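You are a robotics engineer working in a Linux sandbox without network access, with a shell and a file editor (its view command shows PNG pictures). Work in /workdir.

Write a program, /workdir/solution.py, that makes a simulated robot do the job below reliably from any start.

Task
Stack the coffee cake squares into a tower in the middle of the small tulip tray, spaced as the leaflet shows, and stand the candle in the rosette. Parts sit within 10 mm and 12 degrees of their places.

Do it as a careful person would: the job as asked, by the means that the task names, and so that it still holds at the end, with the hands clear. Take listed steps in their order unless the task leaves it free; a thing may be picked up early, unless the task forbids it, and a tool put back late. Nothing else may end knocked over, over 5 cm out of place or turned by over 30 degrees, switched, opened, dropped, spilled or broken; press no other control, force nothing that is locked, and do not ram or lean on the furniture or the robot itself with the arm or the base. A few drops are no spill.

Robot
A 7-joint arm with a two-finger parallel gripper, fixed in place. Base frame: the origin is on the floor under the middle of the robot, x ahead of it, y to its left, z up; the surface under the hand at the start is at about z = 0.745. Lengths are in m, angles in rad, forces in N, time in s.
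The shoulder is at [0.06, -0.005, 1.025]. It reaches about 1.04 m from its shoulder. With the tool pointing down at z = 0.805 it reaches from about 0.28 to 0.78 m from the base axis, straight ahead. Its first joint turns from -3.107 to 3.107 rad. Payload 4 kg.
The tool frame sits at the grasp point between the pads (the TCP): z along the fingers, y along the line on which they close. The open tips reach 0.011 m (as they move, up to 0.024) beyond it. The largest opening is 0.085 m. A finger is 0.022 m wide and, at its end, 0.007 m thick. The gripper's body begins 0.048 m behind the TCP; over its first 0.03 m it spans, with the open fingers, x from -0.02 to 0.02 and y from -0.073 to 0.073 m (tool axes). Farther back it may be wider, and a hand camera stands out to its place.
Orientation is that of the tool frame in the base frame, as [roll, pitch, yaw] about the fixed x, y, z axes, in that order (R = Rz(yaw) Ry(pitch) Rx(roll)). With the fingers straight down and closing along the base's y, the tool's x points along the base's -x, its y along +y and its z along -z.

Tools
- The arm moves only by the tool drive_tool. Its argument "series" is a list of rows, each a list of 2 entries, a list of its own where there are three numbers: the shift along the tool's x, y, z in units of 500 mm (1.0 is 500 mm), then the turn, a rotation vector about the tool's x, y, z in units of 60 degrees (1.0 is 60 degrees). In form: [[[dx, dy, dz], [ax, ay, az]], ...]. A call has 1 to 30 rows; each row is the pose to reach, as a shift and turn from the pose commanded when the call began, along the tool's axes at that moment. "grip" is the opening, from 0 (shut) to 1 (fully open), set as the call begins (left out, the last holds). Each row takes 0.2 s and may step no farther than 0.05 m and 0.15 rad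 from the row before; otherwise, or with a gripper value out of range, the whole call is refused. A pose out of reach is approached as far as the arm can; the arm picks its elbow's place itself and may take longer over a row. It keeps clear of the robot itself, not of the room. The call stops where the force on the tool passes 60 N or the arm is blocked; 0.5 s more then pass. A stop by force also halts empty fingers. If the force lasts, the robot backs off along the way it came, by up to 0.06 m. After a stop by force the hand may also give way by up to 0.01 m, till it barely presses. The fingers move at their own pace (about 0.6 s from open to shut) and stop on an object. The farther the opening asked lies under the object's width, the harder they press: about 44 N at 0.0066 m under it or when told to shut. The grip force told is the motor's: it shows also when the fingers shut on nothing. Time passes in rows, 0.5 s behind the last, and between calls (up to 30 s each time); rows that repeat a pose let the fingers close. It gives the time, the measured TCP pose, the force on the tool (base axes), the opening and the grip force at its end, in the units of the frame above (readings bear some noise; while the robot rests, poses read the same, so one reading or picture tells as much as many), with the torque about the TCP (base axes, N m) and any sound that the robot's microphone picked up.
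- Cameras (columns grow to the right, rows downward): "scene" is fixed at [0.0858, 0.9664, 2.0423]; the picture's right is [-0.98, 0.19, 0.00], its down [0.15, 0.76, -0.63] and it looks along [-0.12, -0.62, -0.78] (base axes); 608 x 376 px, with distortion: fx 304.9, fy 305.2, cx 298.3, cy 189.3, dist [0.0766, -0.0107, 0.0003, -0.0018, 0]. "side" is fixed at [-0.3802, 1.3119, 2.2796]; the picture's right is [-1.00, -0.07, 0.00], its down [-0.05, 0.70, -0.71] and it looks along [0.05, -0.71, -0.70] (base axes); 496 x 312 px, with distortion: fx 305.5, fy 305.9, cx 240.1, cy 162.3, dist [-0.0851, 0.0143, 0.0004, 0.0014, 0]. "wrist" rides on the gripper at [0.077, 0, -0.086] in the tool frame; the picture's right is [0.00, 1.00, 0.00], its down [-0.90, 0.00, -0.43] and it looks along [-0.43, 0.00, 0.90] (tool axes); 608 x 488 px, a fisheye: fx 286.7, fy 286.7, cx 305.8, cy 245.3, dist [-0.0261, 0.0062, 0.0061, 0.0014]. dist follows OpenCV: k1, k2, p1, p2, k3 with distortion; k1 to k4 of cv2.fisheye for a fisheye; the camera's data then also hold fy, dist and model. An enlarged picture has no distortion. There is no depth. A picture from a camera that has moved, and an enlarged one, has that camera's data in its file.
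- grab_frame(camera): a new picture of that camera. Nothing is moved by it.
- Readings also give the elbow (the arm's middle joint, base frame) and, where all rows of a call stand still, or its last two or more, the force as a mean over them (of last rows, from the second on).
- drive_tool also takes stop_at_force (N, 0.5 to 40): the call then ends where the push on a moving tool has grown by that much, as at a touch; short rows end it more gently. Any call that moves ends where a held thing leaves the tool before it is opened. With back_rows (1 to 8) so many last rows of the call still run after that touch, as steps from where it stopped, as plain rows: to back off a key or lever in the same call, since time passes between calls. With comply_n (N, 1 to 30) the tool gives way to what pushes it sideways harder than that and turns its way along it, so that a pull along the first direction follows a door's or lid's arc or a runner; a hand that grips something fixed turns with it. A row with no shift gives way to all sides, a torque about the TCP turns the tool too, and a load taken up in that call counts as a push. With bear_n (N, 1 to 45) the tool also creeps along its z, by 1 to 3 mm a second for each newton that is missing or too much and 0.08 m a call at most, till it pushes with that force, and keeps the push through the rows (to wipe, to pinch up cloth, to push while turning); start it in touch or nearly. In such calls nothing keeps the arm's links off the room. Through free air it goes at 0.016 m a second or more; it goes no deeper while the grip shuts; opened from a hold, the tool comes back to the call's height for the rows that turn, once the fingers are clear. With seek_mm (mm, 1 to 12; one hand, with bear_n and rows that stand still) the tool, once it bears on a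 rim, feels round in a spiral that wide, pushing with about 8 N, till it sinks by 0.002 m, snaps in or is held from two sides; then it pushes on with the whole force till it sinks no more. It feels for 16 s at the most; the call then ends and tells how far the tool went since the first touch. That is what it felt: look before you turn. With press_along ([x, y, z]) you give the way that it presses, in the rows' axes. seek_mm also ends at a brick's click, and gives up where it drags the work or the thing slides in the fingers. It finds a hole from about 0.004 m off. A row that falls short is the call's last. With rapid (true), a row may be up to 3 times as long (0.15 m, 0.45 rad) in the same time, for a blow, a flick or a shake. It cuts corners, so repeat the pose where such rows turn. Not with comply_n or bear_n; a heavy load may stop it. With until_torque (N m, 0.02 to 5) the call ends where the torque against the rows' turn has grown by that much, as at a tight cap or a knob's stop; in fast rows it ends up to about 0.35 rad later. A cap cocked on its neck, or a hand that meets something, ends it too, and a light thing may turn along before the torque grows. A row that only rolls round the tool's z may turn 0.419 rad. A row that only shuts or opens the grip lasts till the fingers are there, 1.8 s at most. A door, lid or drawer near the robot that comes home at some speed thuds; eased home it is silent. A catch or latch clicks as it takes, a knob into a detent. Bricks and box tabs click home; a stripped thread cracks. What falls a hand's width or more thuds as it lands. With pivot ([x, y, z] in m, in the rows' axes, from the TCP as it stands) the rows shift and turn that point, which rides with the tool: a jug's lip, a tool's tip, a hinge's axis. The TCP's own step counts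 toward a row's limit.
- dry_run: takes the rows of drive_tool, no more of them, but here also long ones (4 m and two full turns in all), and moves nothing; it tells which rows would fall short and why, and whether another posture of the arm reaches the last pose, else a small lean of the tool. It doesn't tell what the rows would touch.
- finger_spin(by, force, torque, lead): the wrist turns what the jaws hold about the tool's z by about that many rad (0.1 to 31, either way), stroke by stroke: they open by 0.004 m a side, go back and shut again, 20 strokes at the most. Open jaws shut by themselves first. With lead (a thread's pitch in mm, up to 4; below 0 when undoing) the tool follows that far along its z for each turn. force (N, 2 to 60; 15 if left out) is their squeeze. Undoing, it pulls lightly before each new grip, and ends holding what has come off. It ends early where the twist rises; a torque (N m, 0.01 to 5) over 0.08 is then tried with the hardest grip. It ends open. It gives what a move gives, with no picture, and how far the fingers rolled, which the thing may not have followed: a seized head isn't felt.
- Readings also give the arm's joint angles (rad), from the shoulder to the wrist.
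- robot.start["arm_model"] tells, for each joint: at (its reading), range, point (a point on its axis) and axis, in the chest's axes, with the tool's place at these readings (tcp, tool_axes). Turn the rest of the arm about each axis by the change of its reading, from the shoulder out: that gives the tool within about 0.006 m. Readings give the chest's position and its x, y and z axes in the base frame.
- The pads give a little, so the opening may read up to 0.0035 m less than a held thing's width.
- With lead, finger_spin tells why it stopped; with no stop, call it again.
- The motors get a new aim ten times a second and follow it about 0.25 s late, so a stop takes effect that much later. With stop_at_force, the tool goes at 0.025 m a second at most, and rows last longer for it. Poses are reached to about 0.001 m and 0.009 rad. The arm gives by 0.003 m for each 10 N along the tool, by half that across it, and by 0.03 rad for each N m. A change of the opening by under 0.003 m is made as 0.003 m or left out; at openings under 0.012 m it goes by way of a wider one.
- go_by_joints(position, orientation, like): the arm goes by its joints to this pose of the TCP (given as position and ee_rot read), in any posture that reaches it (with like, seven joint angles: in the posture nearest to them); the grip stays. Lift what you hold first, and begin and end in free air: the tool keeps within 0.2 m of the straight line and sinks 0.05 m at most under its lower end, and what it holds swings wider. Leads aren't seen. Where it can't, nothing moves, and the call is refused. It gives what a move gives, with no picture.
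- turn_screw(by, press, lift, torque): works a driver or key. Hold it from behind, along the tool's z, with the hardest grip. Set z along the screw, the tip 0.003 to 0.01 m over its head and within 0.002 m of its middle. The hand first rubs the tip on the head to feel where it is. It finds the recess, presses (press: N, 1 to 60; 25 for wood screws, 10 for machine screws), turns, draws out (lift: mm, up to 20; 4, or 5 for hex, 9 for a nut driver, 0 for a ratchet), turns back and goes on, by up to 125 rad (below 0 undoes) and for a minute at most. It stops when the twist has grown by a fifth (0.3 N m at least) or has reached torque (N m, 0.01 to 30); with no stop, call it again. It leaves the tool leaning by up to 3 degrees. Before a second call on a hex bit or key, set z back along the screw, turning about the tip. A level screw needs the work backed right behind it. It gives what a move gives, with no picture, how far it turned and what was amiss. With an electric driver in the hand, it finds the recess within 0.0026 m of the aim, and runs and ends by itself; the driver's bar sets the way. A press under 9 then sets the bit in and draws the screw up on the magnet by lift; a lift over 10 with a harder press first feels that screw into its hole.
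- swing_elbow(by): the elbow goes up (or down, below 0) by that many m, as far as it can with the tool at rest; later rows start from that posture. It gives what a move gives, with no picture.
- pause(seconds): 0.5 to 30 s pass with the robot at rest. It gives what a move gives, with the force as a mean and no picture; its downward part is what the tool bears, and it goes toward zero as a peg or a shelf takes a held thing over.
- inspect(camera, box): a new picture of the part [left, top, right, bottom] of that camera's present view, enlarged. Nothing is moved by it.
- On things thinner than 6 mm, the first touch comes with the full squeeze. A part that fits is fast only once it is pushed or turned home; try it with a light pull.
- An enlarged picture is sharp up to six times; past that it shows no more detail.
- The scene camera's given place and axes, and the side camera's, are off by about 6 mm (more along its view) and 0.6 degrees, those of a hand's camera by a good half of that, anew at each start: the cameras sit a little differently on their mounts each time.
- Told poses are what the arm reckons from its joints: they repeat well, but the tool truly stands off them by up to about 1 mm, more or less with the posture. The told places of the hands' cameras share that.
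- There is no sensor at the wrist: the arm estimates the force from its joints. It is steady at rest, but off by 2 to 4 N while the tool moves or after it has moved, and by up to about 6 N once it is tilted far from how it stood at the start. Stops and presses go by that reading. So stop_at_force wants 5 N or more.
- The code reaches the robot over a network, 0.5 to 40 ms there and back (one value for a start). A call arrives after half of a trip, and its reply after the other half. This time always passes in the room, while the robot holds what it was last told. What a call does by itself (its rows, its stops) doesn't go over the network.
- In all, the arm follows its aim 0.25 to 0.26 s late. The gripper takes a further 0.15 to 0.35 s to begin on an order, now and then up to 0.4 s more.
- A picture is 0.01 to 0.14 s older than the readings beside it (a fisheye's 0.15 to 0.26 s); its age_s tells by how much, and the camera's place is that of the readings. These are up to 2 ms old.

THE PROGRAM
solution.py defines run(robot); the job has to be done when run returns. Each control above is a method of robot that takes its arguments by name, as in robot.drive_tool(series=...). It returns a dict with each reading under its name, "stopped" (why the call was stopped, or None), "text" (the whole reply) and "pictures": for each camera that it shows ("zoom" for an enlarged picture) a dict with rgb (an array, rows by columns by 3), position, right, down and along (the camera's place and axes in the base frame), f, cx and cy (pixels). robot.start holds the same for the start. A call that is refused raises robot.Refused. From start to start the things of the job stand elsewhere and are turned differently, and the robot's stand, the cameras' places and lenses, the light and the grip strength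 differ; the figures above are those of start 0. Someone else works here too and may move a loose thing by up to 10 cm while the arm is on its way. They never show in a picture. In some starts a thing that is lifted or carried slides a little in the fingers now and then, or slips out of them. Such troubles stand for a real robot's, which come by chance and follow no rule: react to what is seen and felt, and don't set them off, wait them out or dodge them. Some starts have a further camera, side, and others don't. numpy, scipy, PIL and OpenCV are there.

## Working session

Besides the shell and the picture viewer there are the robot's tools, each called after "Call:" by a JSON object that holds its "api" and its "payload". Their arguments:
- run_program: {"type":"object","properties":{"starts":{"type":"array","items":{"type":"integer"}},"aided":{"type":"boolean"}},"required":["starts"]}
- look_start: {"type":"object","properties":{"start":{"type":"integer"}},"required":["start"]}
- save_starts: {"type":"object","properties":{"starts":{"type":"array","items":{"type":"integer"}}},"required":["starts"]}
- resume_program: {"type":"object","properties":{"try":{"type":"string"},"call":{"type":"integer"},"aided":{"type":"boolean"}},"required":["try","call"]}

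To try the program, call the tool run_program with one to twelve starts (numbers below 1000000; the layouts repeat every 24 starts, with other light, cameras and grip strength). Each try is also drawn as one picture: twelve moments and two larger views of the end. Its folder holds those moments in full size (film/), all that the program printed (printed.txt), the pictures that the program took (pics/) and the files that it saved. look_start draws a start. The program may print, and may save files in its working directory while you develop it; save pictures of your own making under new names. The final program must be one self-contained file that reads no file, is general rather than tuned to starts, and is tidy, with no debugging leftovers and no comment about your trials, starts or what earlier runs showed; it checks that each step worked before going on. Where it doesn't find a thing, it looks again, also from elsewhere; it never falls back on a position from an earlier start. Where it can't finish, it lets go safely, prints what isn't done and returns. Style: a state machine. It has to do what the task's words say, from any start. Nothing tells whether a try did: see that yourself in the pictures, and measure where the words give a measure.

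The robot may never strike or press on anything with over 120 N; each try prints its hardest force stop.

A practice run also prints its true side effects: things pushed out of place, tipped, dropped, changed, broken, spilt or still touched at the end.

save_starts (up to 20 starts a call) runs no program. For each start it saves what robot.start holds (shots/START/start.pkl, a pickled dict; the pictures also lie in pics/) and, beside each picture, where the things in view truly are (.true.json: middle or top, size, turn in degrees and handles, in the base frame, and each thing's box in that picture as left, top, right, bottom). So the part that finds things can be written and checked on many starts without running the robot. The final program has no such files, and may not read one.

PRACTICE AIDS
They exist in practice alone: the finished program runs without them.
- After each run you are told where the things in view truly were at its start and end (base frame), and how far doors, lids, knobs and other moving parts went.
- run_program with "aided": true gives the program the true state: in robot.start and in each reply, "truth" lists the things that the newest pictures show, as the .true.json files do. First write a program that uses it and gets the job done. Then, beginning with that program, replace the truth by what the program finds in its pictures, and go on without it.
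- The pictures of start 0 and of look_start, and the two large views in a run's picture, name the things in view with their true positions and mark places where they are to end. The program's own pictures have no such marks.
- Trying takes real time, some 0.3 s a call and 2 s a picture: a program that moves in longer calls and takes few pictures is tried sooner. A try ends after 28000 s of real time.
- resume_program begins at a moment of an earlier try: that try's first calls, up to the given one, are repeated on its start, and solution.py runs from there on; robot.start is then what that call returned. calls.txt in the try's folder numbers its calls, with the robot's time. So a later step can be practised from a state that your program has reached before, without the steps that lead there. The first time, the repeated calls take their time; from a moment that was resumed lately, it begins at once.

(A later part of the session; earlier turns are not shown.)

```bash
cd /workdir && cat src/c_planning.py src/d_arm.py
```

```text
# ---------------------------------------------------------------- planning

DOWN = np.diag([1.0, -1.0, -1.0])
ORIGIN = Frame(np.zeros(3), np.eye(3))
SHOULDER_JOINT = np.array([0.06, 0.0, 1.025])
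WRIST_JOINT = np.array([0.0, 0.0, -0.3095])
UPPER_ARM, FOREARM, FULL_STRETCH = 0.421, 0.314, 0.712
ROW_SHIFT, ROW_TURN = 0.036, 0.115
LEANS = np.array([0, 0.1, 0.2, 0.3, 0.42, 0.55, 0.7, 0.85, 1.05])
AMPLE_ROOM, SNUG_ROOM, LEAST_ROOM = 0.008, -0.0015, -0.005     # between shapes that are a little too large


@dataclass(frozen=True)
class Handling:
    """How a sort of thing is taken and set down."""
    width: float
    openings: tuple     # on the way in, roomiest first
    grip: float
    release: float
    squeeze: tuple      # least and most finger force of a sound hold
    depth: float        # from the TCP to the thing's centre
    lean: float         # the tool's lean that shows it best
    slack: float        # how far beside its place it may be set to give the fingers room
    hover: float        # heights over the end pose at which the hand stops to look
    before_taking: float
    before_setting: float
    gap: float          # how far over its place it is let go
    last_rows: int      # for the last stretch down; many make a touch gentle


CAKE_HANDLING = Handling(width=0.048, openings=(0.062, 0.054), grip=0.0444, release=0.052, squeeze=(0.75, 6),
                         depth=0.02, lean=0.0, slack=0.002,
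                         hover=0.06, before_taking=0.026, before_setting=0.008, gap=0.0005, last_rows=1)
CANDLE_HANDLING = Handling(width=0.01, openings=(0.034, 0.022), grip=0.008, release=0.024, squeeze=(1.5, 60),
                           depth=0.012, lean=-0.4, slack=0.0,
                           hover=0.07, before_taking=0.05, before_setting=0.021, gap=0.003, last_rows=14)


def handling(thing):
    return CANDLE_HANDLING if thing.kind == "candle" else CAKE_HANDLING


def tool_axes(yaw, roll, lean):
    """The tool points down, leaning away from the camera's side by `lean` and rolled about the level."""
    return Rotation.from_euler("ZXY", [yaw, roll, -lean]).as_matrix() @ DOWN


def attitude(tool):
    """Yaw, roll and lean; the yaw lies within half a turn of the arm's bearing."""
    x, y, z = tool.axes.T
    bearing = np.arctan2(*(tool.centre - SHOULDER_JOINT)[1::-1])
    return np.array([bearing + wrap(np.arctan2(y[0], -y[1]) - bearing), np.arcsin(np.clip(-y[2], -1, 1)),
                     np.arctan2(x[2], -z[2])])


def apart(one, other):
    """Distance and angle between two frames."""
    cosine = (np.trace(one.axes.T @ other.axes) - 1) / 2
    return np.linalg.norm(one.centre - other.centre), np.arccos(np.clip(cosine, -1, 1))


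def raised(tool, height):
    """Backed upward in the plane of the pads."""
    closing = tool.axes[:, 1]
    return tool.shifted(height * unit(UP - closing[2] * closing))


def strain(tool):
    """How awkward the pose is for the arm with its elbow up; infinite where it is out of reach."""
    wrist = tool.out(WRIST_JOINT) - SHOULDER_JOINT
    stretch, bearing = np.linalg.norm(wrist), np.arctan2(wrist[1], wrist[0])
    yaw, roll, lean = attitude(tool)
    if not 0.28 < stretch < FULL_STRETCH or abs(lean) > 1.35 or abs(roll) > 0.7:
        return np.inf
    slope = np.arcsin(wrist[2] / stretch) - np.arccos(
        (stretch ** 2 + FOREARM ** 2 - UPPER_ARM ** 2) / (2 * stretch * FOREARM))
    x, y, z = (np.cos(slope) * spokes(bearing) + np.sin(slope) * UP) @ tool.axes
    bend, twist = np.arccos(z), max(abs(np.arctan2(y, x)), abs(wrap(yaw - bearing)))
    if not 0.3 < bend < 1.9 or twist > 2.7:
        return np.inf
    near_limits = 5 * max(0, stretch - 0.68) + max(0, 0.5 - bend) + 3 * max(0, abs(lean) - 1)
    return 0.03 * twist + 0.3 * lean ** 2 + 0.3 * abs(roll) + near_limits


def within_reach(tool):
    """The pose, drawn toward the base as far as its height demands."""
    wrist = tool.out(WRIST_JOINT) - SHOULDER_JOINT
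    excess = np.hypot(*wrist[:2]) - np.sqrt(max(FULL_STRETCH ** 2 - wrist[2] ** 2, 0.1))
    return tool.shifted(-max(excess, 0) * unit(wrist * [1, 1, 0]))


def between(start, end):
    """The poses after `start` on the straight way to `end`, each one row from the last."""
    first, last = attitude(start), attitude(end)
    rows = max(apart(start, end)[0] / ROW_SHIFT, np.abs(last - first).sum() / ROW_TURN, 1)
    return [Frame(start.centre + share * (end.centre - start.centre), tool_axes(*(first + share * (last - first))))
            for share in np.linspace(0, 1, int(np.ceil(rows)) + 1)[1:]]


def leaning_less(pose, ends):
    """The pose, the more upright the farther it has turned from both ends, so that the wrist does not flip."""
    yaw, roll, lean = attitude(pose)
    most = max(0.2, *(abs(end_lean) - abs(end_yaw - yaw) for end_yaw, _, end_lean in map(attitude, ends)))
    return replace(pose, axes=tool_axes(yaw, roll, np.clip(lean, -most - 0.25, most)))


@lru_cache(maxsize=None)
def hand_skin(opening):
    """Points on the fingers, and on the bulkier parts up to the wrist, in the tool's frame."""
    boxes = hand_boxes(ORIGIN, opening)
    wrist = Box(-0.28 * UP, np.eye(3), np.array([0.05, 0.05, 0.08]))
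    return (np.vstack([box.skin(0.007) for box in boxes[:-3]]),
            np.vstack([box.skin(0.018) for box in boxes[-3:] + [wrist]]))


class Obstacles:
    """The things that the hand must keep off, each with all the space below it."""

    def __init__(self, things):
        columns = [box.column() for thing in things for box in thing.boxes] or [Box(-UP, np.eye(3), 0 * UP)]
        self.centres, self.axes, self.halves = (np.array([getattr(column, name) for column in columns])
                                                for name in ("centre", "axes", "half"))

    def beyond(self, points, margin):
        """How far the points lie outside each column near them, along its axes."""
        radii = np.hypot(*self.halves.T[:2])[:, None] + 2 * margin
        corners = np.c_[self.centres[:, :2] - radii, self.centres[:, :2] + radii]
        tops = self.centres[:, 2] + self.halves[:, 2] + margin
        low, high = points.min(0), points.max(0)
        near = (corners[:, :2] < high[:2]).all(1) & (corners[:, 2:] > low[:2]).all(1) & (tops > low[2])
        points = points[points[:, 2] < tops[near].max(initial=0)]
        return np.abs((points - self.centres[near, None]) @ self.axes[near]) - self.halves[near, None]

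    def room(self, tool, shape):
        """The least distance of `shape` from the things and from the back, which lies behind what is gripped."""
        points = tool.out(shape)
        beyond = self.beyond(points, AMPLE_ROOM)
        distances = np.linalg.norm(np.maximum(beyond, 0), axis=-1) + np.minimum(beyond.max(-1), 0)
        back = max(BACK_LIMIT, tool.centre[0] + 0.02) + BACK_SLOPE * (points[:, 2] - TABLE_HEIGHT)
        return min(distances.min(initial=AMPLE_ROOM), (back - points[:, 0]).min())

    def lift(self, points, margin=0.016):
        """How far the points must rise to pass over everything."""
        beyond = self.beyond(points, margin)
        above = beyond[..., 2][(beyond[..., :2] < margin).all(-1)]
        return max(margin - above.min(initial=margin), TABLE_HEIGHT + 0.055 - points[:, 2].min())

    def route(self, start, end, shape):
        """Poses that take `shape` (points in the tool's frame) up, over everything and down to `end`."""
        poses = [start] + [leaning_less(pose, (start, end)) for pose in between(start, end)]
        for _ in range(2):
            needed = maximum_filter([pose.centre[2] + self.lift(pose.out(shape)) for pose in poses], 3)
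            heights = np.minimum(np.maximum.accumulate(needed), np.maximum.accumulate(needed[::-1])[::-1])
            poses = [within_reach(pose.shifted(UP * (height - pose.centre[2])))
                     for pose, height in zip(poses, heights)]
        dwell = poses[:1] * 2 if poses[0].centre[2] > start.centre[2] + 0.01 else []
        return dwell + poses + [end]

    def fit_hand(self, tool, opening, slack, least_room=LEAST_ROOM):
        """The cost of having the hand there, and the best pose within `slack` along the closing line."""
        fingers, bulk = hand_skin(opening)
        headroom = tool.out(bulk)[:, 2].min() - TABLE_HEIGHT
        tries = []
        for shift in (0, slack, -slack) if slack > 0 else (0,):
            pose = tool.shifted(shift * tool.axes[:, 1])
            room = min(self.room(pose, fingers), self.room(pose, bulk) - 0.004 * (headroom < 0.08))
            cost = 60 * (AMPLE_ROOM - room) + 500 * max(-room, 0) + 25 * abs(shift) + 10 * max(0.08 - headroom, 0)
            tries.append((cost if room > least_room and headroom > 0.018 else np.inf, pose))
            if room > AMPLE_ROOM / 2:
                break
        return min(tries, key=lambda entry: entry[0])


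def grasps(thing):
    """Tool poses whose pads lie flat on the thing and stay off the surface under it."""
    x, y, z = thing.axes.T
    spots, upward, deepest = [thing.centre], UP, CAKE_HALF[2] - 0.001
    if thing.kind != "candle":
        closings = [x, -x, y, -y]
    elif thing.tilt < 0.25:
        closings = spokes(np.radians(np.arange(0, 360, 30)))
    else:
        closings = np.outer([1, -1], unit(np.cross(z, UP)))
        spots, upward, deepest = thing.out(np.outer([0, -0.016, 0.016], UP)), unit(UP - z[2] * z), WAX_RADIUS
    manner = handling(thing)
    fingers, _ = hand_skin(manner.grip)
    for spot, closing, lean in product(spots, closings, np.r_[LEANS, -LEANS[1:]]):
        axes = tool_axes(np.arctan2(closing[0], -closing[1]), -np.arcsin(np.clip(closing[2], -1, 1)), lean)
        tool = Frame(spot - manner.depth * axes[:, 2], axes)
        yield tool.shifted(upward * max(((spot - tool.out(fingers)) @ upward).max() - deepest, 0))


def equivalents(goal):
    """The turns of an upright thing that look the same."""
    count = 12 if goal.kind == "candle" else 4
    return [replace(goal, axes=turn(UP * 2 * np.pi * k / count) @ goal.axes) for k in range(count)]


def ways_to_rest(cake, spot):
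    """Poses from which it comes to rest on the spot: upright, or on a side if it is upside down now."""
    tips = (0,) if cake.tilt < 0.9 else (0, 0.5) if cake.tilt < 2.3 else (np.pi / 2, np.pi / 2 + 0.25)
    attitudes = [turn(UP * yaw * np.pi / 4) @ turn([tip, 0, 0]) @ turn(UP * quarter * np.pi / 2)
                 for tip in tips for yaw in range(8) for quarter in range(4 if tip else 1)]
    return [replace(cake, centre=spot + UP * Box(UP, axes, CAKE_HALF).height, axes=axes) for axes in attitudes]


def facing_robot(thing, spot):
    """The fallen thing as it lies, but on the spot and with its top toward the robot, where it is easily righted."""
    x, y, _ = thing.axes[:, 2]
    return replace(thing, centre=spot + UP * thing.body.height, axes=turn(UP * np.arctan2(y, -x)) @ thing.axes)


def blind(goal, drop):
    """Whether the camera would see the standing candle end on, and the fingers would hide its spike."""
    return goal.kind == "candle" and goal.tilt < 0.25 and attitude(drop)[2] > 0.1


def misfit(thing, goal):
    """How far it is from its place, as a share of what the task allows."""
    if thing.kind == "candle":
        offset, angle = thing.out(UP * COLLAR_FOOT) - goal.out(UP * COLLAR_FOOT), thing.tilt
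    else:
        offset, angle = thing.centre - goal.centre, np.hypot(wrap(thing.yaw - goal.yaw, np.pi / 2), thing.tilt)
    return max(np.linalg.norm(offset * [1, 1, 0.6]) / 0.01, angle / np.radians(12))


def in_the_way(thing, others, depth=0.0):
    """Those of the others that would meet the thing on its way straight up, by more than `depth`."""
    skin = thing.body.shifted(0.006 * UP).skin(0.008)
    return [other for other in others if other is not thing
            and min(box.column().distance(skin).min() for box in other.boxes) < -depth]


def lying_on(thing, others):
    return [other for other in in_the_way(thing, others, 0.004) if other.centre[2] > thing.centre[2] + 0.008]


@dataclass
class Move:
    """Takes `thing` at the tool pose `grasp` and sets it down as `goal` at the tool pose `drop`."""
    thing: Frame
    grasp: Frame
    opening: float
    goal: Frame
    drop: Frame
    cost: float


class Planner:
    """Chooses grasps and drops that leave the hand room; poses that went wrong before cost more."""

    def __init__(self):
        self.failures = []
        self.least_room = SNUG_ROOM     # what the fingers need to come in at a thing

    def effort(self, tool, hover):
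        cost = max(strain(tool), strain(raised(tool, hover)))
        if np.isfinite(cost):
            gaps = (apart(tool, failure) for failure in self.failures)
            cost += 0.7 * sum(distance < 0.02 and angle < 0.25 for distance, angle in gaps)
        return cost

    def drop(self, held, goals, obstacles, tool):
        """The best goal and tool pose for a thing that sits in the hand as `held`, or None."""
        manner, options = handling(held), []
        for goal in goals:
            drop = ORIGIN.carried(held, goal)
            cost = self.effort(drop, manner.hover) + 0.3 * apart(drop, tool)[1]
            if np.isfinite(cost):
                crowding, drop = obstacles.fit_hand(drop, manner.release, manner.slack)
                options.append((cost + crowding, held.carried(ORIGIN, drop), drop))
        cost, goal, drop = min(options, key=lambda option: option[0], default=(np.inf, None, None))
        return (goal, drop) if np.isfinite(cost) else None

    def move(self, tasks, scene):
        """The best move among `tasks`, pairs of a thing and its possible goals, or None."""
        options = []
        for thing, goals in tasks:
            manner, obstacles = handling(thing), Obstacles([other for other in scene if other is not thing])
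            for grasp in grasps(thing):
                cost = self.effort(grasp, manner.hover) + 0.4 * abs(attitude(grasp)[2] - manner.lean)
                for goal in goals if np.isfinite(cost) else ():
                    drop = grasp.carried(thing, goal)
                    if not blind(goal, drop):
                        options.append((cost + self.effort(drop, manner.hover), thing, grasp, goal, drop, obstacles))
        moves, takings = [], {}
        for cost, thing, grasp, goal, drop, obstacles in sorted(options, key=lambda option: option[0]):
            if cost >= min((move.cost for move in moves), default=np.inf):
                break
            manner = handling(thing)
            if grasp not in takings:
                takings[grasp] = self.taking(grasp, manner, obstacles)
            crowding, pose, opening = takings[grasp]
            if np.isfinite(crowding):
                crowding += obstacles.fit_hand(drop, manner.release, manner.slack)[0]
            if np.isfinite(crowding):
                moves.append(Move(thing, pose, opening, goal, drop, cost + crowding))
        return min(moves, key=lambda move: move.cost, default=None)

    def taking(self, grasp, manner, obstacles):
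        """Cost, tool pose and opening of the roomiest way to come in at this grasp."""
        ways = []
        for k, opening in enumerate(manner.openings):
            cost, pose = obstacles.fit_hand(grasp, opening, (opening - manner.width) / 2 - 0.0035, self.least_room)
            ways.append((cost + 0.25 * k, pose, opening))
        return min(ways, key=lambda way: way[0])


# ---------------------------------------------------------------- the arm

FULL_OPENING, FINGER_STEP = 0.085, 0.0032
TOUCH = 7.0


class Upset(Exception):
    """A step did not work; `spot` is where to look for what has changed."""

    def __init__(self, what, spot):
        super().__init__(what)
        self.spot = spot


class Arm:
    """The robot's controls in terms of frames. `held` is the thing in the hand, in the tool's frame."""

    def __init__(self, robot):
        self.robot = robot
        self.mount, self.white = np.zeros(6), np.ones(3, np.float32)
        self.held = None
        self.read(robot.start)

    def read(self, reply):
        self.tool = Frame(np.array(reply["position"], float), Rotation.from_euler("xyz", reply["ee_rot"]).as_matrix())
        self.opening, self.squeeze, self.stopped = reply["width"], reply["finger_force"], reply["stopped"]
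        *_, self.wrist_bend, self.wrist_roll = reply["joint angles"]

    def call(self, control, **arguments):
        try:
            self.read(control(**arguments))
        except self.robot.Refused as refusal:
            raise Upset(f"a call was refused ({refusal})", self.tool.centre) from refusal

    @property
    def cargo(self):
        return self.held and self.held.carried(ORIGIN, self.tool)

    @property
    def shape(self):
        """Points on the hand and its cargo, in the tool's frame."""
        parts = list(hand_skin(round(self.opening, 3)))
        if self.held:
            body = self.held.part(SPIKE_TIP, WICK_TOP, COLLAR_RADIUS) if self.held.kind == "candle" else self.held.body
            parts.append(body.skin(0.01))
        return np.vstack(parts)

    @property
    def contorted(self):
        """Whether the wrist has rolled to its end or, with nothing held, has flipped over."""
        return abs(self.wrist_roll) > 3 or self.wrist_bend < 0 and not self.held

    @property
    def slanted(self):
        """Whether the tool leans so far that one picture places things only roughly."""
        return abs(attitude(self.tool)[2]) > 0.6

    def unfold(self, tool):
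        """Goes by the joints into the elbow-up posture that all later moves keep."""
        self.call(self.robot.go_by_joints, position=tool.centre.tolist(),
                  orientation=Rotation.from_matrix(tool.axes).as_euler("xyz").tolist(),
                  like=[0, 0.4, 0, 1.4, 0, 1.1, 0])

    def drive(self, poses, **options):
        rows = [[(self.tool.local(pose.centre) / 0.5).tolist(),
                 (Rotation.from_matrix(self.tool.axes.T @ pose.axes).as_rotvec() / (np.pi / 3)).tolist()]
                for pose in poses]
        self.call(self.robot.drive_tool, series=rows, **options)

    def follow(self, waypoints, gently=False):
        """Moves through the waypoints and comes to rest on the last; gently, it stops at a touch."""
        end, options = waypoints[-1], {"stop_at_force": TOUCH} if gently else {}
        ahead = [pose for start, stop in zip([self.tool] + waypoints, waypoints) for pose in between(start, stop)]
        for _ in range(8):
            rows = (between(self.tool, ahead[0]) + ahead[1:] + [end])[:30]
            self.drive(rows, **options)
            if self.stopped:
                self.review_stop()
            gaps = [distance + 0.2 * angle for distance, angle in (apart(self.tool, pose) for pose in ahead[:30])]
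            ahead = ahead[len(gaps) - np.argmin(gaps[::-1]):] or [end]
            distance, angle = apart(self.tool, end)
            if len(ahead) == 1 and (distance < 0.0008 and angle < 0.01 or len(rows) == 2 and distance < 0.002):
                return
        raise Upset("the arm did not reach its pose", end.centre)

    def review_stop(self):
        """A light grip may feel empty for a moment; any other stop is an upset."""
        reason = self.stopped
        if not (self.held and "left the tool" in reason):
            raise Upset(f"the arm was stopped ({reason})", self.tool.centre)
        self.wait_for_fingers()
        if not self.feels_cargo():
            self.check_cargo(self.look(), [])

    def set_opening(self, opening):
        self.drive([self.tool], grip=opening / FULL_OPENING)

    def wait_for_fingers(self):
        """Waits till the fingers have come to rest, and tells whether they have."""
        readings = []
        for _ in range(12):
            self.call(self.robot.pause, seconds=0.5)
            readings = readings[-2:] + [(self.opening, self.squeeze)]
            if len(readings) == 3 and (np.ptp(readings, axis=0) < [0.0012, 1.5 + 0.2 * self.squeeze]).all():
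                self.opening, self.squeeze = np.mean(readings, axis=0)
                return True
        return False

    def close(self, manner):
        """Closes in small steps, so that the pads arrive slowly, and tells whether the hold is sound."""
        least, most = manner.squeeze
        self.set_opening(manner.grip + FINGER_STEP)
        for opening in (manner.grip, manner.grip, manner.grip - FINGER_STEP):
            self.set_opening(opening)
            steady = self.wait_for_fingers()
            if self.squeeze > least:
                return steady and self.squeeze < most and self.opening < manner.width + 0.002
        return False

    def feels_cargo(self):
        return self.squeeze > 0.6 * handling(self.held).squeeze[0]

    def look(self):
        picture = self.robot.grab_frame(camera="wrist")["pictures"]["wrist"]
        return View(picture, hand_boxes(self.tool, self.opening)[:-2], self.mount, self.white)

    def check_cargo(self, view, others):
        """Measures how the cargo sits in the hand; if it is gone, lifts the hand clear and raises an upset.

        Where the fingers feel nothing, only a clear sight counts: one that lies under the hand looks much alike."""
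        cargo, closing = self.cargo, self.tool.axes[:, 1]
        upward = unit(UP - closing[2] * closing)
        axes = np.array([np.cross(closing, upward), closing, upward]).T
        sights = sights_of([view], others)
        sighting = sight(cargo, sights, IN_HAND, axes)
        if not sighting.sure:
            guesses = [cargo, climb(cargo, sights, SLID, axes)]
            sighting = best_of([sight_near(guess, sights, IN_HAND, axes, (0, 2)) for guess in guesses])
        least_support, most_shift = (0, 0.03) if self.feels_cargo() else (0.82, 0.012)
        seen = sighting.sure and sighting.support > least_support and apart(sighting.thing, cargo)[0] < most_shift
        if seen and sighting.points >= 20:
            self.held = sighting.thing.carried(self.tool, ORIGIN)
        if not seen and not self.feels_cargo():
            self.held = None
            self.follow([within_reach(raised(self.tool, 0.04))])
            raise Upset(f"the {name_of(cargo)} slipped out of the fingers", cargo.centre)
```

```bash
cd /workdir && cat src/e_job.py
```

```text
# ---------------------------------------------------------------- the job

OVERVIEW = Frame(np.array([0.55, 0.0, 1.08]), tool_axes(0, 0, 0.3))
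WELL_PLACED, STILL_PLACED = 0.55, 0.85      # shares of what the task allows
SAME_PLACE, NEARBY = 0.0045, 0.13
MOST_STEPS, MOST_UPSETS, MOST_DETOURS, MOST_DEAD_ENDS = 500, 40, 30, 3

# Spots that cover the work area, ahead of the robot and to the left of the tray.
TABLE_PARTS = [(0.64, -0.27), (0.64, 0.27), (0.64, 0), (0.42, 0), (0.42, -0.27), (0.42, 0.27),
               (0.64, 0.45), (0.64, -0.45)]


def stations_around(spot):
    """Tool poses from which the camera looks slantwise at the spot, from four sides."""
    way = (spot - SHOULDER_JOINT)[:2]
    bearing, stations = np.arctan2(way[1], way[0]), []
    for twist, height in ((2.3, 0.93), (0.8, 0.97), (-0.8, 0.93), (-2.3, 0.97)):
        radius = np.clip(np.linalg.norm(way), 0.33, 0.61)
        centre = SHOULDER_JOINT * [1, 1, 0] + radius * spokes(bearing) + 0.03 * spokes(bearing + twist) + UP * height
        stations.append(Frame(centre, tool_axes(bearing + twist, 0, 0.05)))
    return stations


def area_around(spot, radius=0.2):
    return np.clip(spot[:2] + [[-radius], [radius]], *WORK_AREA)


def within(area, thing):
    return (area[0] <= thing.centre[:2]).all() and (thing.centre[:2] <= area[1]).all()


class Job:
    """The state machine. Each state does one step, checks it and returns the next state.

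    start > find_tray > search > plan > approach > grip > carry > lower > release > check > plan ...
    A step that fails raises an Upset, which leads to search and from there to plan again."""

    def __init__(self, robot):
        self.arm = Arm(robot)
        self.planner = Planner()
        self.tray = None
        self.things = []            # cakes and candle as last seen, without the one in the hand
        self.home_spots = []        # where cakes stood at first: flat places to put one aside
        self.candle_home = None
        self.searches = []          # where to look next while something is missing
        self.layers_checked = 0
        self.tries = Counter()      # by place: how often it was filled
        self.detours = 0            # moves made only to clear the way
        self.stuck = None           # the thing that these moves are to free
        self.dead_ends = 0          # how often no move was found
        self.place = None           # index in PLACES of the place being filled; None when putting aside
        self.move = None
        self.upsets = 0

    def run(self):
        state = self.start
        for _ in range(MOST_STEPS):
            try:
                state = state()
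            except Upset as upset:
                state = self.recover(upset, state)
            if state is None:
                break
        self.wind_up()

    # ---- what is known

    @property
    def scene(self):
        return self.things + [part for part in (self.tray, self.candle_home and self.candle_home.holder) if part]

    @property
    def missing(self):
        return NEEDED - Counter(thing.kind for thing in self.things + [self.arm.held] if thing)

    def goal(self, place):
        kind, along, across, layer = PLACES[place]
        if kind == "candle":
            seat = self.goal(place - 1).out(UP * CANDLE_SEAT)
            middle = next((thing.out(UP * CAKE_HALF[2]) for thing in self.things if thing.kind == "rosette"), seat)
            return Candle(np.r_[middle[:2], seat[2]], np.eye(3))
        centre = [along * PITCH, across * PITCH, TRAY_FLOOR + (2 * layer + 1) * CAKE_HALF[2]]
        return Cake(self.tray.out(centre), self.tray.axes, kind)

    def progress(self, strict=True):
        """The places that are still open, the next one first, and the things that fill none."""
        open_places, spare = [], list(self.things)
        for place in range(len(PLACES)):
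            goal = self.goal(place)
            thing = min((thing for thing in spare if thing.kind == goal.kind),
                        key=lambda thing: misfit(thing, goal), default=None)
            easy_to_redo = (strict and thing and thing.kind != "candle" and self.tries[place] < 3
                            and not lying_on(thing, self.things))
            if thing and misfit(thing, goal) < (WELL_PLACED if easy_to_redo else STILL_PLACED):
                spare.remove(thing)
            else:
                open_places.append(place)
        return open_places, spare

    # ---- moving and looking

    def travel(self, tool):
        if self.arm.contorted:
            self.arm.follow([within_reach(self.arm.tool.shifted(UP * (OVERVIEW.centre - self.arm.tool.centre)))])
            self.arm.unfold(OVERVIEW)
        self.arm.follow(Obstacles(self.scene).route(self.arm.tool, tool, self.arm.shape))

    def look_from(self, stations):
        """A picture from each station, beginning with the end of the list that is nearer in yaw."""
        views = []
        first, last = (abs(attitude(tool)[0] - attitude(self.arm.tool)[0]) for tool in (stations[0], stations[-1]))
        for tool in stations if first < last else stations[::-1]:
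            lift = Obstacles(self.scene).lift(tool.out(self.arm.shape), 0.03)
            self.travel(within_reach(tool.shifted(UP * max(lift, 0))))
            views.append(self.arm.look())
            if self.arm.held:
                self.arm.check_cargo(views[-1], self.things)
                views[-1].hide(self.arm.cargo.boxes)
        return views

    def update_tray(self, views):
        """Follows the tray, and what stands on it, to where the pictures show it."""
        sights = sights_of(views, self.things)
        fit = fit_tray(self.tray, sights)
        if fit.support < 0.75:
            fit = max(fit, search_tray(sights_of(views), self.tray.centre[2]), key=lambda fit: fit.support)
        if fit.support < 0.6:
            raise Upset("the tray is not to be seen clearly", self.tray.centre)
        self.things = [thing.carried(self.tray, fit.thing) if self.tray.holds(thing) else thing
                       for thing in self.things]
        self.tray = fit.thing

    def update_things(self, views, area, thorough):
        """Measures the known things in the area anew, forgets those that are gone and finds the missing."""
        table, unseen = self.tray.centre[2], []
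        for thing in sorted(self.things, key=lambda thing: -thing.centre[2]):
            if within(area, thing):
                others = [other for other in self.things if other is not thing]
                sighting = sight_resting(thing, sights_of(views, others))
                hidden = sighting.points < 40
                if sighting.sure and not hidden and overlap(sighting.thing, others) < 0.008:
                    others.append(sighting.thing)
                elif hidden or lying_on(thing, others):
                    others.append(thing)
                else:
                    unseen.append(thing)
                self.things = others
        self.things += find_cakes(views, area, table, self.things, self.missing, thorough)
        covered = [thing for thing in unseen if self.missing[thing.kind] and overlap(thing, self.things) < 0.008]
        if covered:
            wanted = self.missing - Counter(thing.kind for thing in covered)
            covers = find_cakes(views, area, table, self.things + covered, wanted, thorough)
            self.things += covers + [thing for thing in covered if lying_on(thing, covers)]
        if self.missing["candle"]:
            self.things += find_candle(views, area, table, self.things)
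        self.note_homes()

    def note_homes(self):
        for thing in self.things:
            if thing.tilt > 0.2 or self.tray.holds(thing):
                continue
            spot = thing.out(UP * (SPIKE_TIP if thing.kind == "candle" else -CAKE_HALF[2]))
            if spot[2] > TABLE_HEIGHT + 0.022:
                continue
            if thing.kind == "candle":
                self.candle_home = Candle(spot - UP * SPIKE_TIP, np.eye(3))
            elif all(np.linalg.norm(spot - old) > 0.02 for old in self.home_spots):
                self.home_spots.append(spot)

    def check_tray(self, view):
        sights = sights_of([view], self.things + ([self.arm.cargo] if self.arm.held else []))
        fit = fit_tray(self.tray, sights, spread=(0.003, 0.003, 0.015), reaches=(0.006, 0.003, 0.002))
        shift, _ = apart(self.arm.tool.carried(self.tray, fit.thing), self.arm.tool)
        least_support, most_shift = (0.35, 2 * SAME_PLACE) if self.arm.slanted else (0.6, SAME_PLACE)
        if fit.points >= 20 and (fit.support < least_support or shift > most_shift):
            raise Upset("the tray has moved", self.tray.centre)

    def find_again(self, thing, view):
        """Measures a thing that should be right under the hand, unless the cargo hides it, and keeps the result."""
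        others = [other for other in self.things if other is not thing]
        sights = sights_of([view], others + ([self.arm.cargo] if self.arm.held else []))
        if self.arm.held and sight(thing, sights, AT_REST).points < 24:
            return thing
        sighting = sight_near(thing, sights, AT_REST)
        if not sighting.sure:
            raise Upset(f"the {name_of(thing)} is not where it was expected", thing.centre)
        self.things = others + [sighting.thing]
        self.note_homes()
        return sighting.thing

    def check_neighbours(self, view):
        """Makes sure that nothing near the thing to be taken has moved, or has been put in the fingers' way."""
        spot = self.move.thing.centre
        for thing in self.things:
            if thing is not self.move.thing and np.linalg.norm(thing.centre - spot) < NEARBY:
                others = [other for other in self.things if other is not thing]
                sighting = sight_near(thing, sights_of([view], others), AT_REST)
                if sighting.points >= 24 and (sighting.merit < 0.8 or apart(sighting.thing, thing)[0] > 0.008):
                    raise Upset(f"the {name_of(thing)} nearby is not where it was expected", thing.centre)
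        unknown = find_cakes([view], area_around(spot, 0.08), self.tray.centre[2], self.things, Counter(KINDS), False)
        if unknown and Obstacles(unknown).room(self.move.grasp, hand_skin(self.move.opening)[0]) < 0:
            raise Upset("a square stands in the fingers' way", spot)

    def check_rosette(self, view):
        """Follows the rosette if it has moved; else this one picture is averaged with the earlier ones."""
        rosette = next(thing for thing in self.things if thing.kind == "rosette")
        seen = self.find_again(rosette, view)
        shift = seen.centre - rosette.centre
        if np.hypot(*shift[:2]) < SAME_PLACE:
            self.things[self.things.index(seen)] = rosette if self.arm.slanted else rosette.shifted(shift / 2)

    # ---- choosing the next move

    def free_spots(self, thing):
        """The roomiest flat spots, on the boards or the tray, that the next place does not need."""
        others = [other for other in self.scene if other is not thing]
        wanted = [self.goal(place) for place in self.progress()[0][:1]]
        floor = [self.goal(place).centre - UP * CAKE_HALF[2] for place, entry in enumerate(PLACES) if entry[3] == 0]
        spots = [spot for spot in self.home_spots if not self.tray.holds(Frame(spot, np.eye(3)))] + floor
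        columns = [box.column() for other in others + wanted for box in other.boxes]
        rooms = [min(column.distance(spot + UP * CAKE_HALF[2]) for column in columns) for spot in spots]
        return [spots[k] for k in np.argsort(rooms)[::-1][:5] if rooms[k] > 0.036]

    def aside(self, thing):
        """Poses in which the thing can be put down out of the way."""
        if thing.kind == "candle":
            return equivalents(self.candle_home) if self.candle_home else []
        return [pose for spot in self.free_spots(thing) for pose in ways_to_rest(thing, spot)]

    def move_aside(self, things, scene):
        """The best move that puts one of the things aside: righted if that can be done, else as it lies."""
        return (self.planner.move([(thing, self.aside(thing)) for thing in things], scene)
                or self.planner.move([(thing, [facing_robot(thing, spot) for spot in self.free_spots(thing)])
                                      for thing in things if thing.tilt > 0.9], scene))

    def hindrances(self, thing):
        """What lies on the thing, or else the neighbours that keep the hand from it or prop it up."""
        def free_without(others):
            gone = others + [top for other in others for top in lying_on(other, self.things)]
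            return self.move_aside([thing], [part for part in self.scene if part not in gone])

        near = [other for other in self.things if other is not thing and apart(thing, other)[0] < 0.1]
        return (lying_on(thing, self.things) or [other for other in near if free_without([other])]
                or (near if free_without(near) else [other for other in near if overlap(thing, [other]) > -0.004]))

    def make_way(self, things):
        """A move that puts aside one of the things or, failing that, what hinders one."""
        for _ in range(5):
            move = self.move_aside([thing for thing in things if not lying_on(thing, self.things)], self.scene)
            if move or not things:
                return move
            things = self.hindrances(things[0])
        return None

    def choose_move(self, place, spare):
        """Fills the place if it can, else clears the way for that. What has strayed onto the tray goes first."""
        goal = self.goal(place)
        stuck = [thing for thing in self.things if self.stuck and apart(thing, self.stuck)[0] < 0.015]
        intruders = [thing for thing in in_the_way(goal, self.things)
                     if thing.kind != "rosette" or goal.kind != "candle"]
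        strays = [thing for thing in spare if self.tray.holds(thing) and (thing.tilt > 0.3 or thing.kind == goal.kind)]
        candidates = [thing for thing in intruders or strays or spare if thing.kind == goal.kind]
        free = [] if stuck or len(intruders) > 1 else [one for one in candidates if not lying_on(one, self.things)]
        crowd = [thing for thing in spare if apart(thing, goal)[0] < 0.08]
        awkward = stuck or intruders or strays or crowd or candidates
        for least_room in (SNUG_ROOM, LEAST_ROOM):
            self.planner.least_room = least_room
            self.place, self.stuck = place, None
            self.move = self.planner.move([(thing, equivalents(goal)) for thing in free], self.scene)
            if awkward and not self.move:
                self.place, self.stuck, self.move = None, awkward[0], self.make_way(awkward)
                self.detours += bool(self.move)
            if self.move:
                break

    def aim(self):
        """Works out the tool pose that sets the cargo down, from how it sits in the hand now."""
        held, obstacles = self.arm.held, Obstacles(self.scene)
        goals = [self.move.goal] if self.place is None else equivalents(self.goal(self.place))
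        choice = self.planner.drop(held, goals, obstacles, self.move.drop)
        if not choice:
            self.planner.failures.append(self.move.drop)
            self.place = None
            choice = (self.planner.drop(held, self.aside(self.arm.cargo), obstacles, self.move.drop)
                      or self.planner.drop(held, [self.move.thing], obstacles, self.move.grasp))
        if not choice:
            raise Upset(f"there is no way to set the {name_of(held)} down", self.move.goal.centre)
        self.move.goal, self.move.drop = choice

    # ---- states

    def start(self):
        self.arm.unfold(OVERVIEW)
        return self.find_tray

    def find_tray(self):
        """Finds the tray, and with it how the camera sits on its mount and tints its pictures."""
        for aside in (0, 0, 0.25, -0.25, 0):
            rough = search_tray(sights_of(self.look_from([OVERVIEW.shifted(np.array([0, aside, 0]))])), TABLE_HEIGHT)
            if rough.support < 0.2:
                continue
            views = self.look_from(stations_around(rough.thing.centre))
            fit = calibrate(rough.thing, views)
            if fit.support > 0.85:
                self.tray, self.arm.mount, self.arm.white = fit.thing, fit.step[4:], colour_cast(fit.thing, views)
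                self.searches = [(part, thorough) for thorough in (False, True) for part in self.parts_of_table()]
                return self.search
        return None

    def parts_of_table(self):
        return [np.array([x, self.tray.centre[1] + y, TABLE_HEIGHT]) for x, y in TABLE_PARTS]

    def plan_searches(self, spot):
        spot = np.r_[np.clip(spot[:2], *WORK_AREA), TABLE_HEIGHT]
        parts = sorted(self.parts_of_table(), key=lambda part: np.linalg.norm(part - spot))
        self.searches = [(part, True) for part in [spot] + parts]

    def search(self):
        spot, thorough = self.searches[0]
        views, area = self.look_from(stations_around(spot)), area_around(spot)
        if within(area, self.tray):
            self.update_tray(views)
        self.update_things(views, area, thorough)
        self.searches.pop(0)
        return self.plan

    def plan(self):
        if self.missing and self.searches:
            return self.search
        open_places, spare = self.progress()
        if self.arm.held:
            if self.place not in open_places[:1] or in_the_way(self.goal(self.place), spare):
                self.place, self.move.goal = None, next(iter(self.aside(self.arm.cargo)), self.move.thing)
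            return self.carry
        layer = PLACES[open_places[0] if open_places else -1][3]
        if self.layers_checked < layer:
            self.layers_checked = layer
            self.plan_searches(self.tray.centre)
            return self.search
        if not open_places or self.detours > MOST_DETOURS:
            return None
        self.choose_move(open_places[0], spare)
        if self.move:
            return self.approach
        self.dead_ends += 1
        self.plan_searches((self.stuck or self.tray).centre)
        return self.search if self.dead_ends <= MOST_DEAD_ENDS else None

    def approach(self):
        """Comes down on the thing in stages, and makes sure at each that it is still there and the way is clear."""
        move, manner = self.move, handling(self.move.thing)
        self.travel(raised(move.grasp, manner.hover))
        self.arm.set_opening(move.opening)
        for height in (manner.before_taking, 0, None):
            view = self.arm.look()
            thing = self.find_again(move.thing, view)
            distance, angle = apart(thing, move.thing)
            if distance + 0.03 * angle > 0.005:
                self.arm.follow([raised(move.grasp, manner.hover)])
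                return self.plan
            move.thing, move.grasp = thing, move.grasp.carried(move.thing, thing)
            if height is not None:
                self.check_neighbours(view)
                self.arm.follow([raised(move.grasp, height)], gently=True)
        return self.grip

    def grip(self):
        thing, manner = self.move.thing, handling(self.move.thing)
        if not self.arm.close(manner):
            self.arm.set_opening(self.move.opening)
            raise Upset(f"the grip on the {name_of(thing)} is not sound", thing.centre)
        self.things.remove(thing)
        held = thing.carried(self.arm.tool, ORIGIN).pinched([0, 1, 0], self.arm.opening)
        self.arm.held = held.shifted(held.centre * [0, -1, 0])
        self.arm.follow([raised(self.arm.tool, height) for height in (0.005, 0.02, manner.hover)])
        return self.carry

    def carry(self):
        self.aim()
        self.travel(raised(self.move.drop, handling(self.arm.held).hover))
        return self.lower

    def lower(self):
        """Comes down in stages, and aims anew at each from the cargo and the place as they are now."""
        manner = handling(self.arm.held)
        for above, height, rows in ((manner.hover, manner.before_setting, 1),
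                                    (manner.before_setting, manner.gap, manner.last_rows)):
            view = self.arm.look()
            self.arm.check_cargo(view, self.things)
            if self.place is not None:
                self.check_tray(view)
                if self.arm.held.kind == "candle":
                    self.check_rosette(view)
            self.aim()
            shift = raised(self.move.drop, above).centre - self.arm.tool.centre
            if np.hypot(*shift[:2]) > 0.005 or apart(self.move.drop, self.arm.tool)[1] > 0.12:
                self.arm.follow([raised(self.arm.tool, manner.hover - above)])
                return self.carry
            levels = np.linspace(above, height, rows + 1)
            self.arm.follow([raised(self.move.drop, level) for level in levels], gently=True)
        return self.release

    def release(self):
        manner, cargo = handling(self.arm.held), self.arm.cargo
        self.arm.set_opening(manner.release)
        self.arm.held, self.move.thing = None, cargo.pinched(UP, FULL_OPENING)
        if self.place is not None:
            self.tries[self.place] += 1
            self.layers_checked = min(self.layers_checked, PLACES[self.place][3])
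        self.arm.wait_for_fingers()
        self.arm.follow([raised(self.arm.tool, height) for height in (0.01, 0.03, manner.hover)])
        return self.check

    def check(self):
        """Looks at what was set down: from all sides if it was let go tilted or is the candle, which may lean."""
        thing = self.move.thing
        if thing.tilt < 0.25:
            self.things.append(thing)
        if thing.tilt >= 0.25 or thing.kind == "candle":
            self.plan_searches(thing.centre)
            return self.search
        view = self.arm.look()
        if self.place is not None:
            self.check_tray(view)
        self.find_again(thing, view)
        return self.plan

    def recover(self, upset, state):
        """Notes what failed, and goes on by looking around where it happened."""
        print(f"{state.__name__}: {upset}")
        self.upsets += 1
        if self.upsets > MOST_UPSETS:
            return None
        if self.tray is None:
            return self.start
        if state in (self.approach, self.grip) and not self.arm.held:
            self.planner.failures.append(self.move.grasp)
        elif state in (self.carry, self.lower) and self.arm.held:
            self.planner.failures.append(self.move.drop)
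        self.plan_searches(upset.spot)
        return self.search

    def wind_up(self):
        """Sets down what is still held, takes the hand clear and tells what isn't done."""
        try:
            if self.arm.held:
                self.travel(raised(self.move.grasp, handling(self.arm.held).hover))
                self.arm.follow([self.move.grasp], gently=True)
        except Upset as upset:
            print(f"putting back: {upset}")
        try:
            if self.arm.held:
                self.arm.set_opening(handling(self.arm.held).release)
                self.arm.held = None
            self.travel(OVERVIEW.shifted(np.array([-0.1, 0, 0])))
        except Upset as upset:
            print(f"withdrawing: {upset}")
        undone = self.progress(strict=False)[0] if self.tray else range(len(PLACES))
        if undone:
            print("Not done: " + ", ".join(f"{PLACES[place][0]} in layer {PLACES[place][3] + 1}" for place in undone))
        else:
            print("Done: the tower stands and the candle is in the rosette.")


def run(robot):
    Job(robot).run()
```

```bash
cd /workdir && cat src/z_debug.py replay.py; ls runs | tail -30
```

```text
# ================================================================ DEBUG (not part of the final program)
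import builtins as _b, pickle as _pickle, time as _time, traceback as _tb, os as _os
_out = open(_os.environ.get('DBG_OUT', 'out.txt'), 'w')
np.set_printoptions(precision=1, suppress=True, linewidth=200)
def _log(*a): _b.print(*a, file=_out, flush=True)
def print(*a): _log('>>>>', *a); _b.print(*[str(x)[:90] for x in a])
class _Rec:
    def __init__(s, robot):
        s.r = robot; s.Refused = robot.Refused; s.start = robot.start; s.n = 0; s.truth = []; s.time = 0
        s.f = open('replies.pkl', 'wb') if not _os.environ.get('DBG_OUT') else None; s.keep('start', {}, robot.start)
    def keep(s, name, kw, r):
        if s.f:
            q = dict(r); q['pictures'] = {c: {k: v for k, v in p.items() if k != 'rgb'} for c, p in r.get('pictures', {}).items()}
            _pickle.dump((name, kw, q), s.f); s.f.flush()
    def __getattr__(s, name):
        def f(**kw):
            s.n += 1
            if s.n > 1600: raise SystemError('debug call limit')
            r = _fault(s, kw) if name == 'drive_tool' and _armed else getattr(s.r, name)(**kw); s.keep(name, kw, r); s.time = r.get('time', s.time)
            if name == 'grab_frame': s.truth = r.get('truth') or []
            extra = [l for l in r['text'].split('\n') if l.startswith(('heard', 'fell', 'row', 'short')) or 'short' in l]
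            if r['stopped'] or extra: _log('     !! call', s.n, name, (r['stopped'] or '')[:60], extra, r.get('width'), r.get('finger_force'), r.get('wrist_force'))
            return r
        return f
_K = dict(choc='chocolate', whit='white', coff='coffee', rose='rosette', birt='candle', smal='tray')
def _err(t):
    kind = getattr(t, 'kind', 'tray'); T = [x for x in _R.truth if _K.get(x['name'][:4]) == kind]
    s = '%s %s y%.0f t%.0f' % (kind[:5], np.round(t.centre * 1e3).astype(int), np.degrees(wrap(t.yaw, np.pi / 2)), np.degrees(t.tilt))
    if not T: return s
    c = t.out(UP * dict(rosette=.007, candle=-.012, tray=.0165).get(kind, 0))
    x = min(T, key=lambda x: np.linalg.norm(x['centre'] - c))
    return s + ' err %s y%.0f (true tilt %d)' % ((c - x['centre']) * 1e3, np.degrees(wrap(t.yaw - np.radians(x['yaw']), np.pi / 2)), x['tilt'])
def _wrap(cls, name, before=None, after=None):
    g = getattr(cls, name)
    def f(s, *a, **k):
        if before: before(s, *a)
        r = g(s, *a, **k)
        if after: after(s, r, *a)
        return r
    f.__name__ = name; setattr(cls, name, f)
for _n in 'start find_tray search approach grip carry lower release check wind_up'.split():
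    _wrap(Job, _n, lambda s, n=_n: _log('[%d %.0fs] %s' % (_R.n, _R.time, n), *([s.searches[0][0] * 1e3] if n == 'search' else [])))
_wrap(Job, 'find_tray', after=lambda s, r: s.tray and _log('   tray', _err(s.tray), 'mount', s.arm.mount * 1e3, 'white', s.arm.white * 100))
_wrap(Job, 'update_tray', after=lambda s, r, v: _log('   tray', _err(s.tray)))
def _things(s, r, v, area, thorough):
    for t in s.things:
        if within(area, t): _log('     ', _err(t))
    _log('   missing', dict(s.missing))
_wrap(Job, 'update_things', after=_things)
_wrap(Job, 'choose_move', after=lambda s, r, p, sp: _log('MOVE', p, s.place, s.move and (_err(s.move.thing), 'grasp', np.round(attitude(s.move.grasp), 2).tolist(), s.move.opening, 'drop', np.round(attitude(s.move.drop), 2).tolist(), round(s.move.cost, 2))))
_last = [None]
def _note(g):
    def f(*a, **k):
        r = g(*a, **k); _last[0] = r; return r
    return f
sight_near = _note(sight_near); sight = _note(sight); fit_tray = _note(fit_tray)
def _ev(): x = _last[0]; return 'c%.2f s%.2f n%d' % (getattr(x, 'colour', 0), x.support, x.points)
_wrap(Job, 'find_again', after=lambda s, r, t, v: _log('     seen', _err(r), _ev(), *(['misfit %.2f' % misfit(r, s.goal(s.place))] if s.place is not None and misfit(r, s.goal(s.place)) < 2 else [])))
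_wrap(Job, 'check_tray', after=lambda s, r, v: _log('     tray', _ev(), _last[0].step * 1e3))
_wrap(Arm, 'check_cargo', after=lambda s, r, *a: _log('     held', _err(s.cargo), 'in hand', s.held.centre * 1e3, _ev(), s.opening, s.squeeze))
_wrap(Arm, 'wait_for_fingers', after=lambda s, r: _log('     fingers', r, round(s.opening, 4), round(s.squeeze, 1)))
_wrap(Job, 'recover', lambda s, u, st: _log('     last evidence', _last[0] and _ev()))
import re as _re
_start = int((_re.findall(r'start(\d+)', _os.getcwd()) or [0])[-1]); _rng = np.random.default_rng(_start)
_armed, _count = [], Counter()
_plan = {}
if 2000 <= _start < 2100: _plan = {int(k): _rng.uniform(0.3, 1) for k in _rng.choice(14, 3, replace=False) + 1}
if 3000 <= _start < 3100: _plan = {int(k): _rng.uniform(0.4, 1.2) for k in _rng.choice(14, 5, replace=False) + 1}
if 3100 <= _start < 3200: _plan = {15: _rng.uniform(0.3, 0.8), 14: _rng.uniform(0.6, 1.2), int(_rng.integers(10, 14)): 1}
if 2100 <= _start < 2200: _plan = {15: _rng.uniform(0.3, 1)}
def _arm_fault(s):
    if s.arm.held and s.place is not None and s.place + 1 in _plan: _armed.append((_plan.pop(s.place + 1), s.arm.opening, handling(s.arm.held)))
    if 2200 <= _start < 2300 and s.place in (3, 10) and not _count[s.place]:
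        _count[s.place] = 1; new = s.tray.nudged(np.r_[_rng.uniform(-.05, .05, 2), 0, 0, 0, _rng.uniform(-.3, .3)]); _log('FAULT tray belief', (new.centre - s.tray.centre) * 1e3)
        s.things = [t.carried(s.tray, new) if s.tray.holds(t) else t for t in s.things]; s.tray = new
_wrap(Job, 'carry', _arm_fault)
def _stale(s):
    if 2300 <= _start < 2400 and s.place in (1, 5, 9) and not _count['stale', s.place]:
        _count['stale', s.place] = 1
        near = [t for t in s.things if t is not s.move.thing and apart(t, s.move.thing)[0] < 0.12]
        if near:
            t = near[_rng.integers(len(near))]; new = t.nudged(np.r_[unit(t.centre - s.move.thing.centre)[:2] * _rng.uniform(.015, .05), 0, 0, 0, _rng.uniform(-.4, .4)])
            s.things[s.things.index(t)] = new; _log('FAULT stale', t.kind, (new.centre - t.centre) * 1e3, 'at', s.move.grasp.local(new.centre) * 1e3)
_wrap(Job, 'approach', _stale)
def _fault(s, kw):
    share, opening, manner = _armed.pop(); rows = kw['series']; k = max(1, int(share * len(rows)))
    s.r.drive_tool(series=rows[:k]); still = [[[0, 0, 0], [0, 0, 0]]]
    tip = _rng.uniform(0.7, 1.0) if 3000 <= _start < 3200 else 0
    if tip: s.r.drive_tool(series=[[[0, 0, -.02], [0, 0, 0]]]); s.r.drive_tool(series=[[[0, 0, 0], [0, tip * j / 8 / 1.047, 0]] for j in range(1, 9)])
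    s.r.drive_tool(series=still, grip=(manner.release + .008) / .085); s.r.pause(seconds=1.0)
    if tip: s.r.drive_tool(series=[[[0, 0, 0], [0, -tip * j / 8 / 1.047, 0]] for j in range(1, 9)])
    r = dict(s.r.drive_tool(series=still, grip=manner.grip / .085)); r['stopped'] = 'the held thing left the tool'; _log('FAULT drop at', r['position'])
    return r
_run = run
def run(robot):
    global _R
    _R = _Rec(robot); t = _time.time()
    try: _run(_R)
    except Exception: _log(_tb.format_exc()); raise
    _log('calls', _R.n, 'time', _R.time, 'real', round(_time.time() - t))
"""replay.py RUN [own]: runs the run's (or the current) program on the recorded replies."""
import sys,os,glob,cv2,numpy as np,types
from rep import replies
class End(BaseException): pass
class Fake:
    class Refused(Exception): pass
    def __init__(s,run,stop=None):
        s.R=replies(run); s.n=0; s.start=s.R[0][2]; s.stop=stop
        s.files=iter(sorted((f for f in glob.glob(f'/workdir/runs/{run}/pics/*_wrist.png') if not f.endswith('/000_wrist.png')),key=lambda f:int(f.split('/')[-1].split('_')[0])))
    def __getattr__(s,name):
        def f(**kw):
            s.n+=1
            if s.n>=len(s.R) or s.R[s.n][0]!=name or (s.stop and s.n>s.stop): raise End(s.n,name)
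            r=dict(s.R[s.n][2])
            if name=='grab_frame':
                s.file=next(s.files); r['pictures']={'wrist':dict(r['pictures']['wrist'],rgb=cv2.imread(s.file)[:,:,::-1].copy())}
            return r
        return f
def load(run,own=True):
    os.environ['DBG_OUT']='/tmp/replay.txt'
    src=open(f'/workdir/runs/{run}/solution.py').read() if own else ''.join(open(f).read() for f in sorted(glob.glob('/workdir/src/[a-z]_*.py')))
    m=types.ModuleType('sol'); sys.modules['sol']=m; exec(compile(src,'sol','exec'),m.__dict__); return m
def play(m,run,stop=None):
    try: m.run(Fake(run,stop))
    except End as e: print('ended',e)
043_start5024
043_start5025
043_start5026
043_start5027
044_start5028
044_start5029
044_start5030
044_start5031
044_start5032
044_start5033
044_start5034
044_start5035
044_start5036
044_start5037
044_start5038
044_start5039
045_start2001
045_start2002
045_start3004
045_start5023
045_start5031
045_start5034
046_start2001
046_start2004
046_start2005
046_start2107
046_start2300
046_start2301
046_start3004
046_start3005
```

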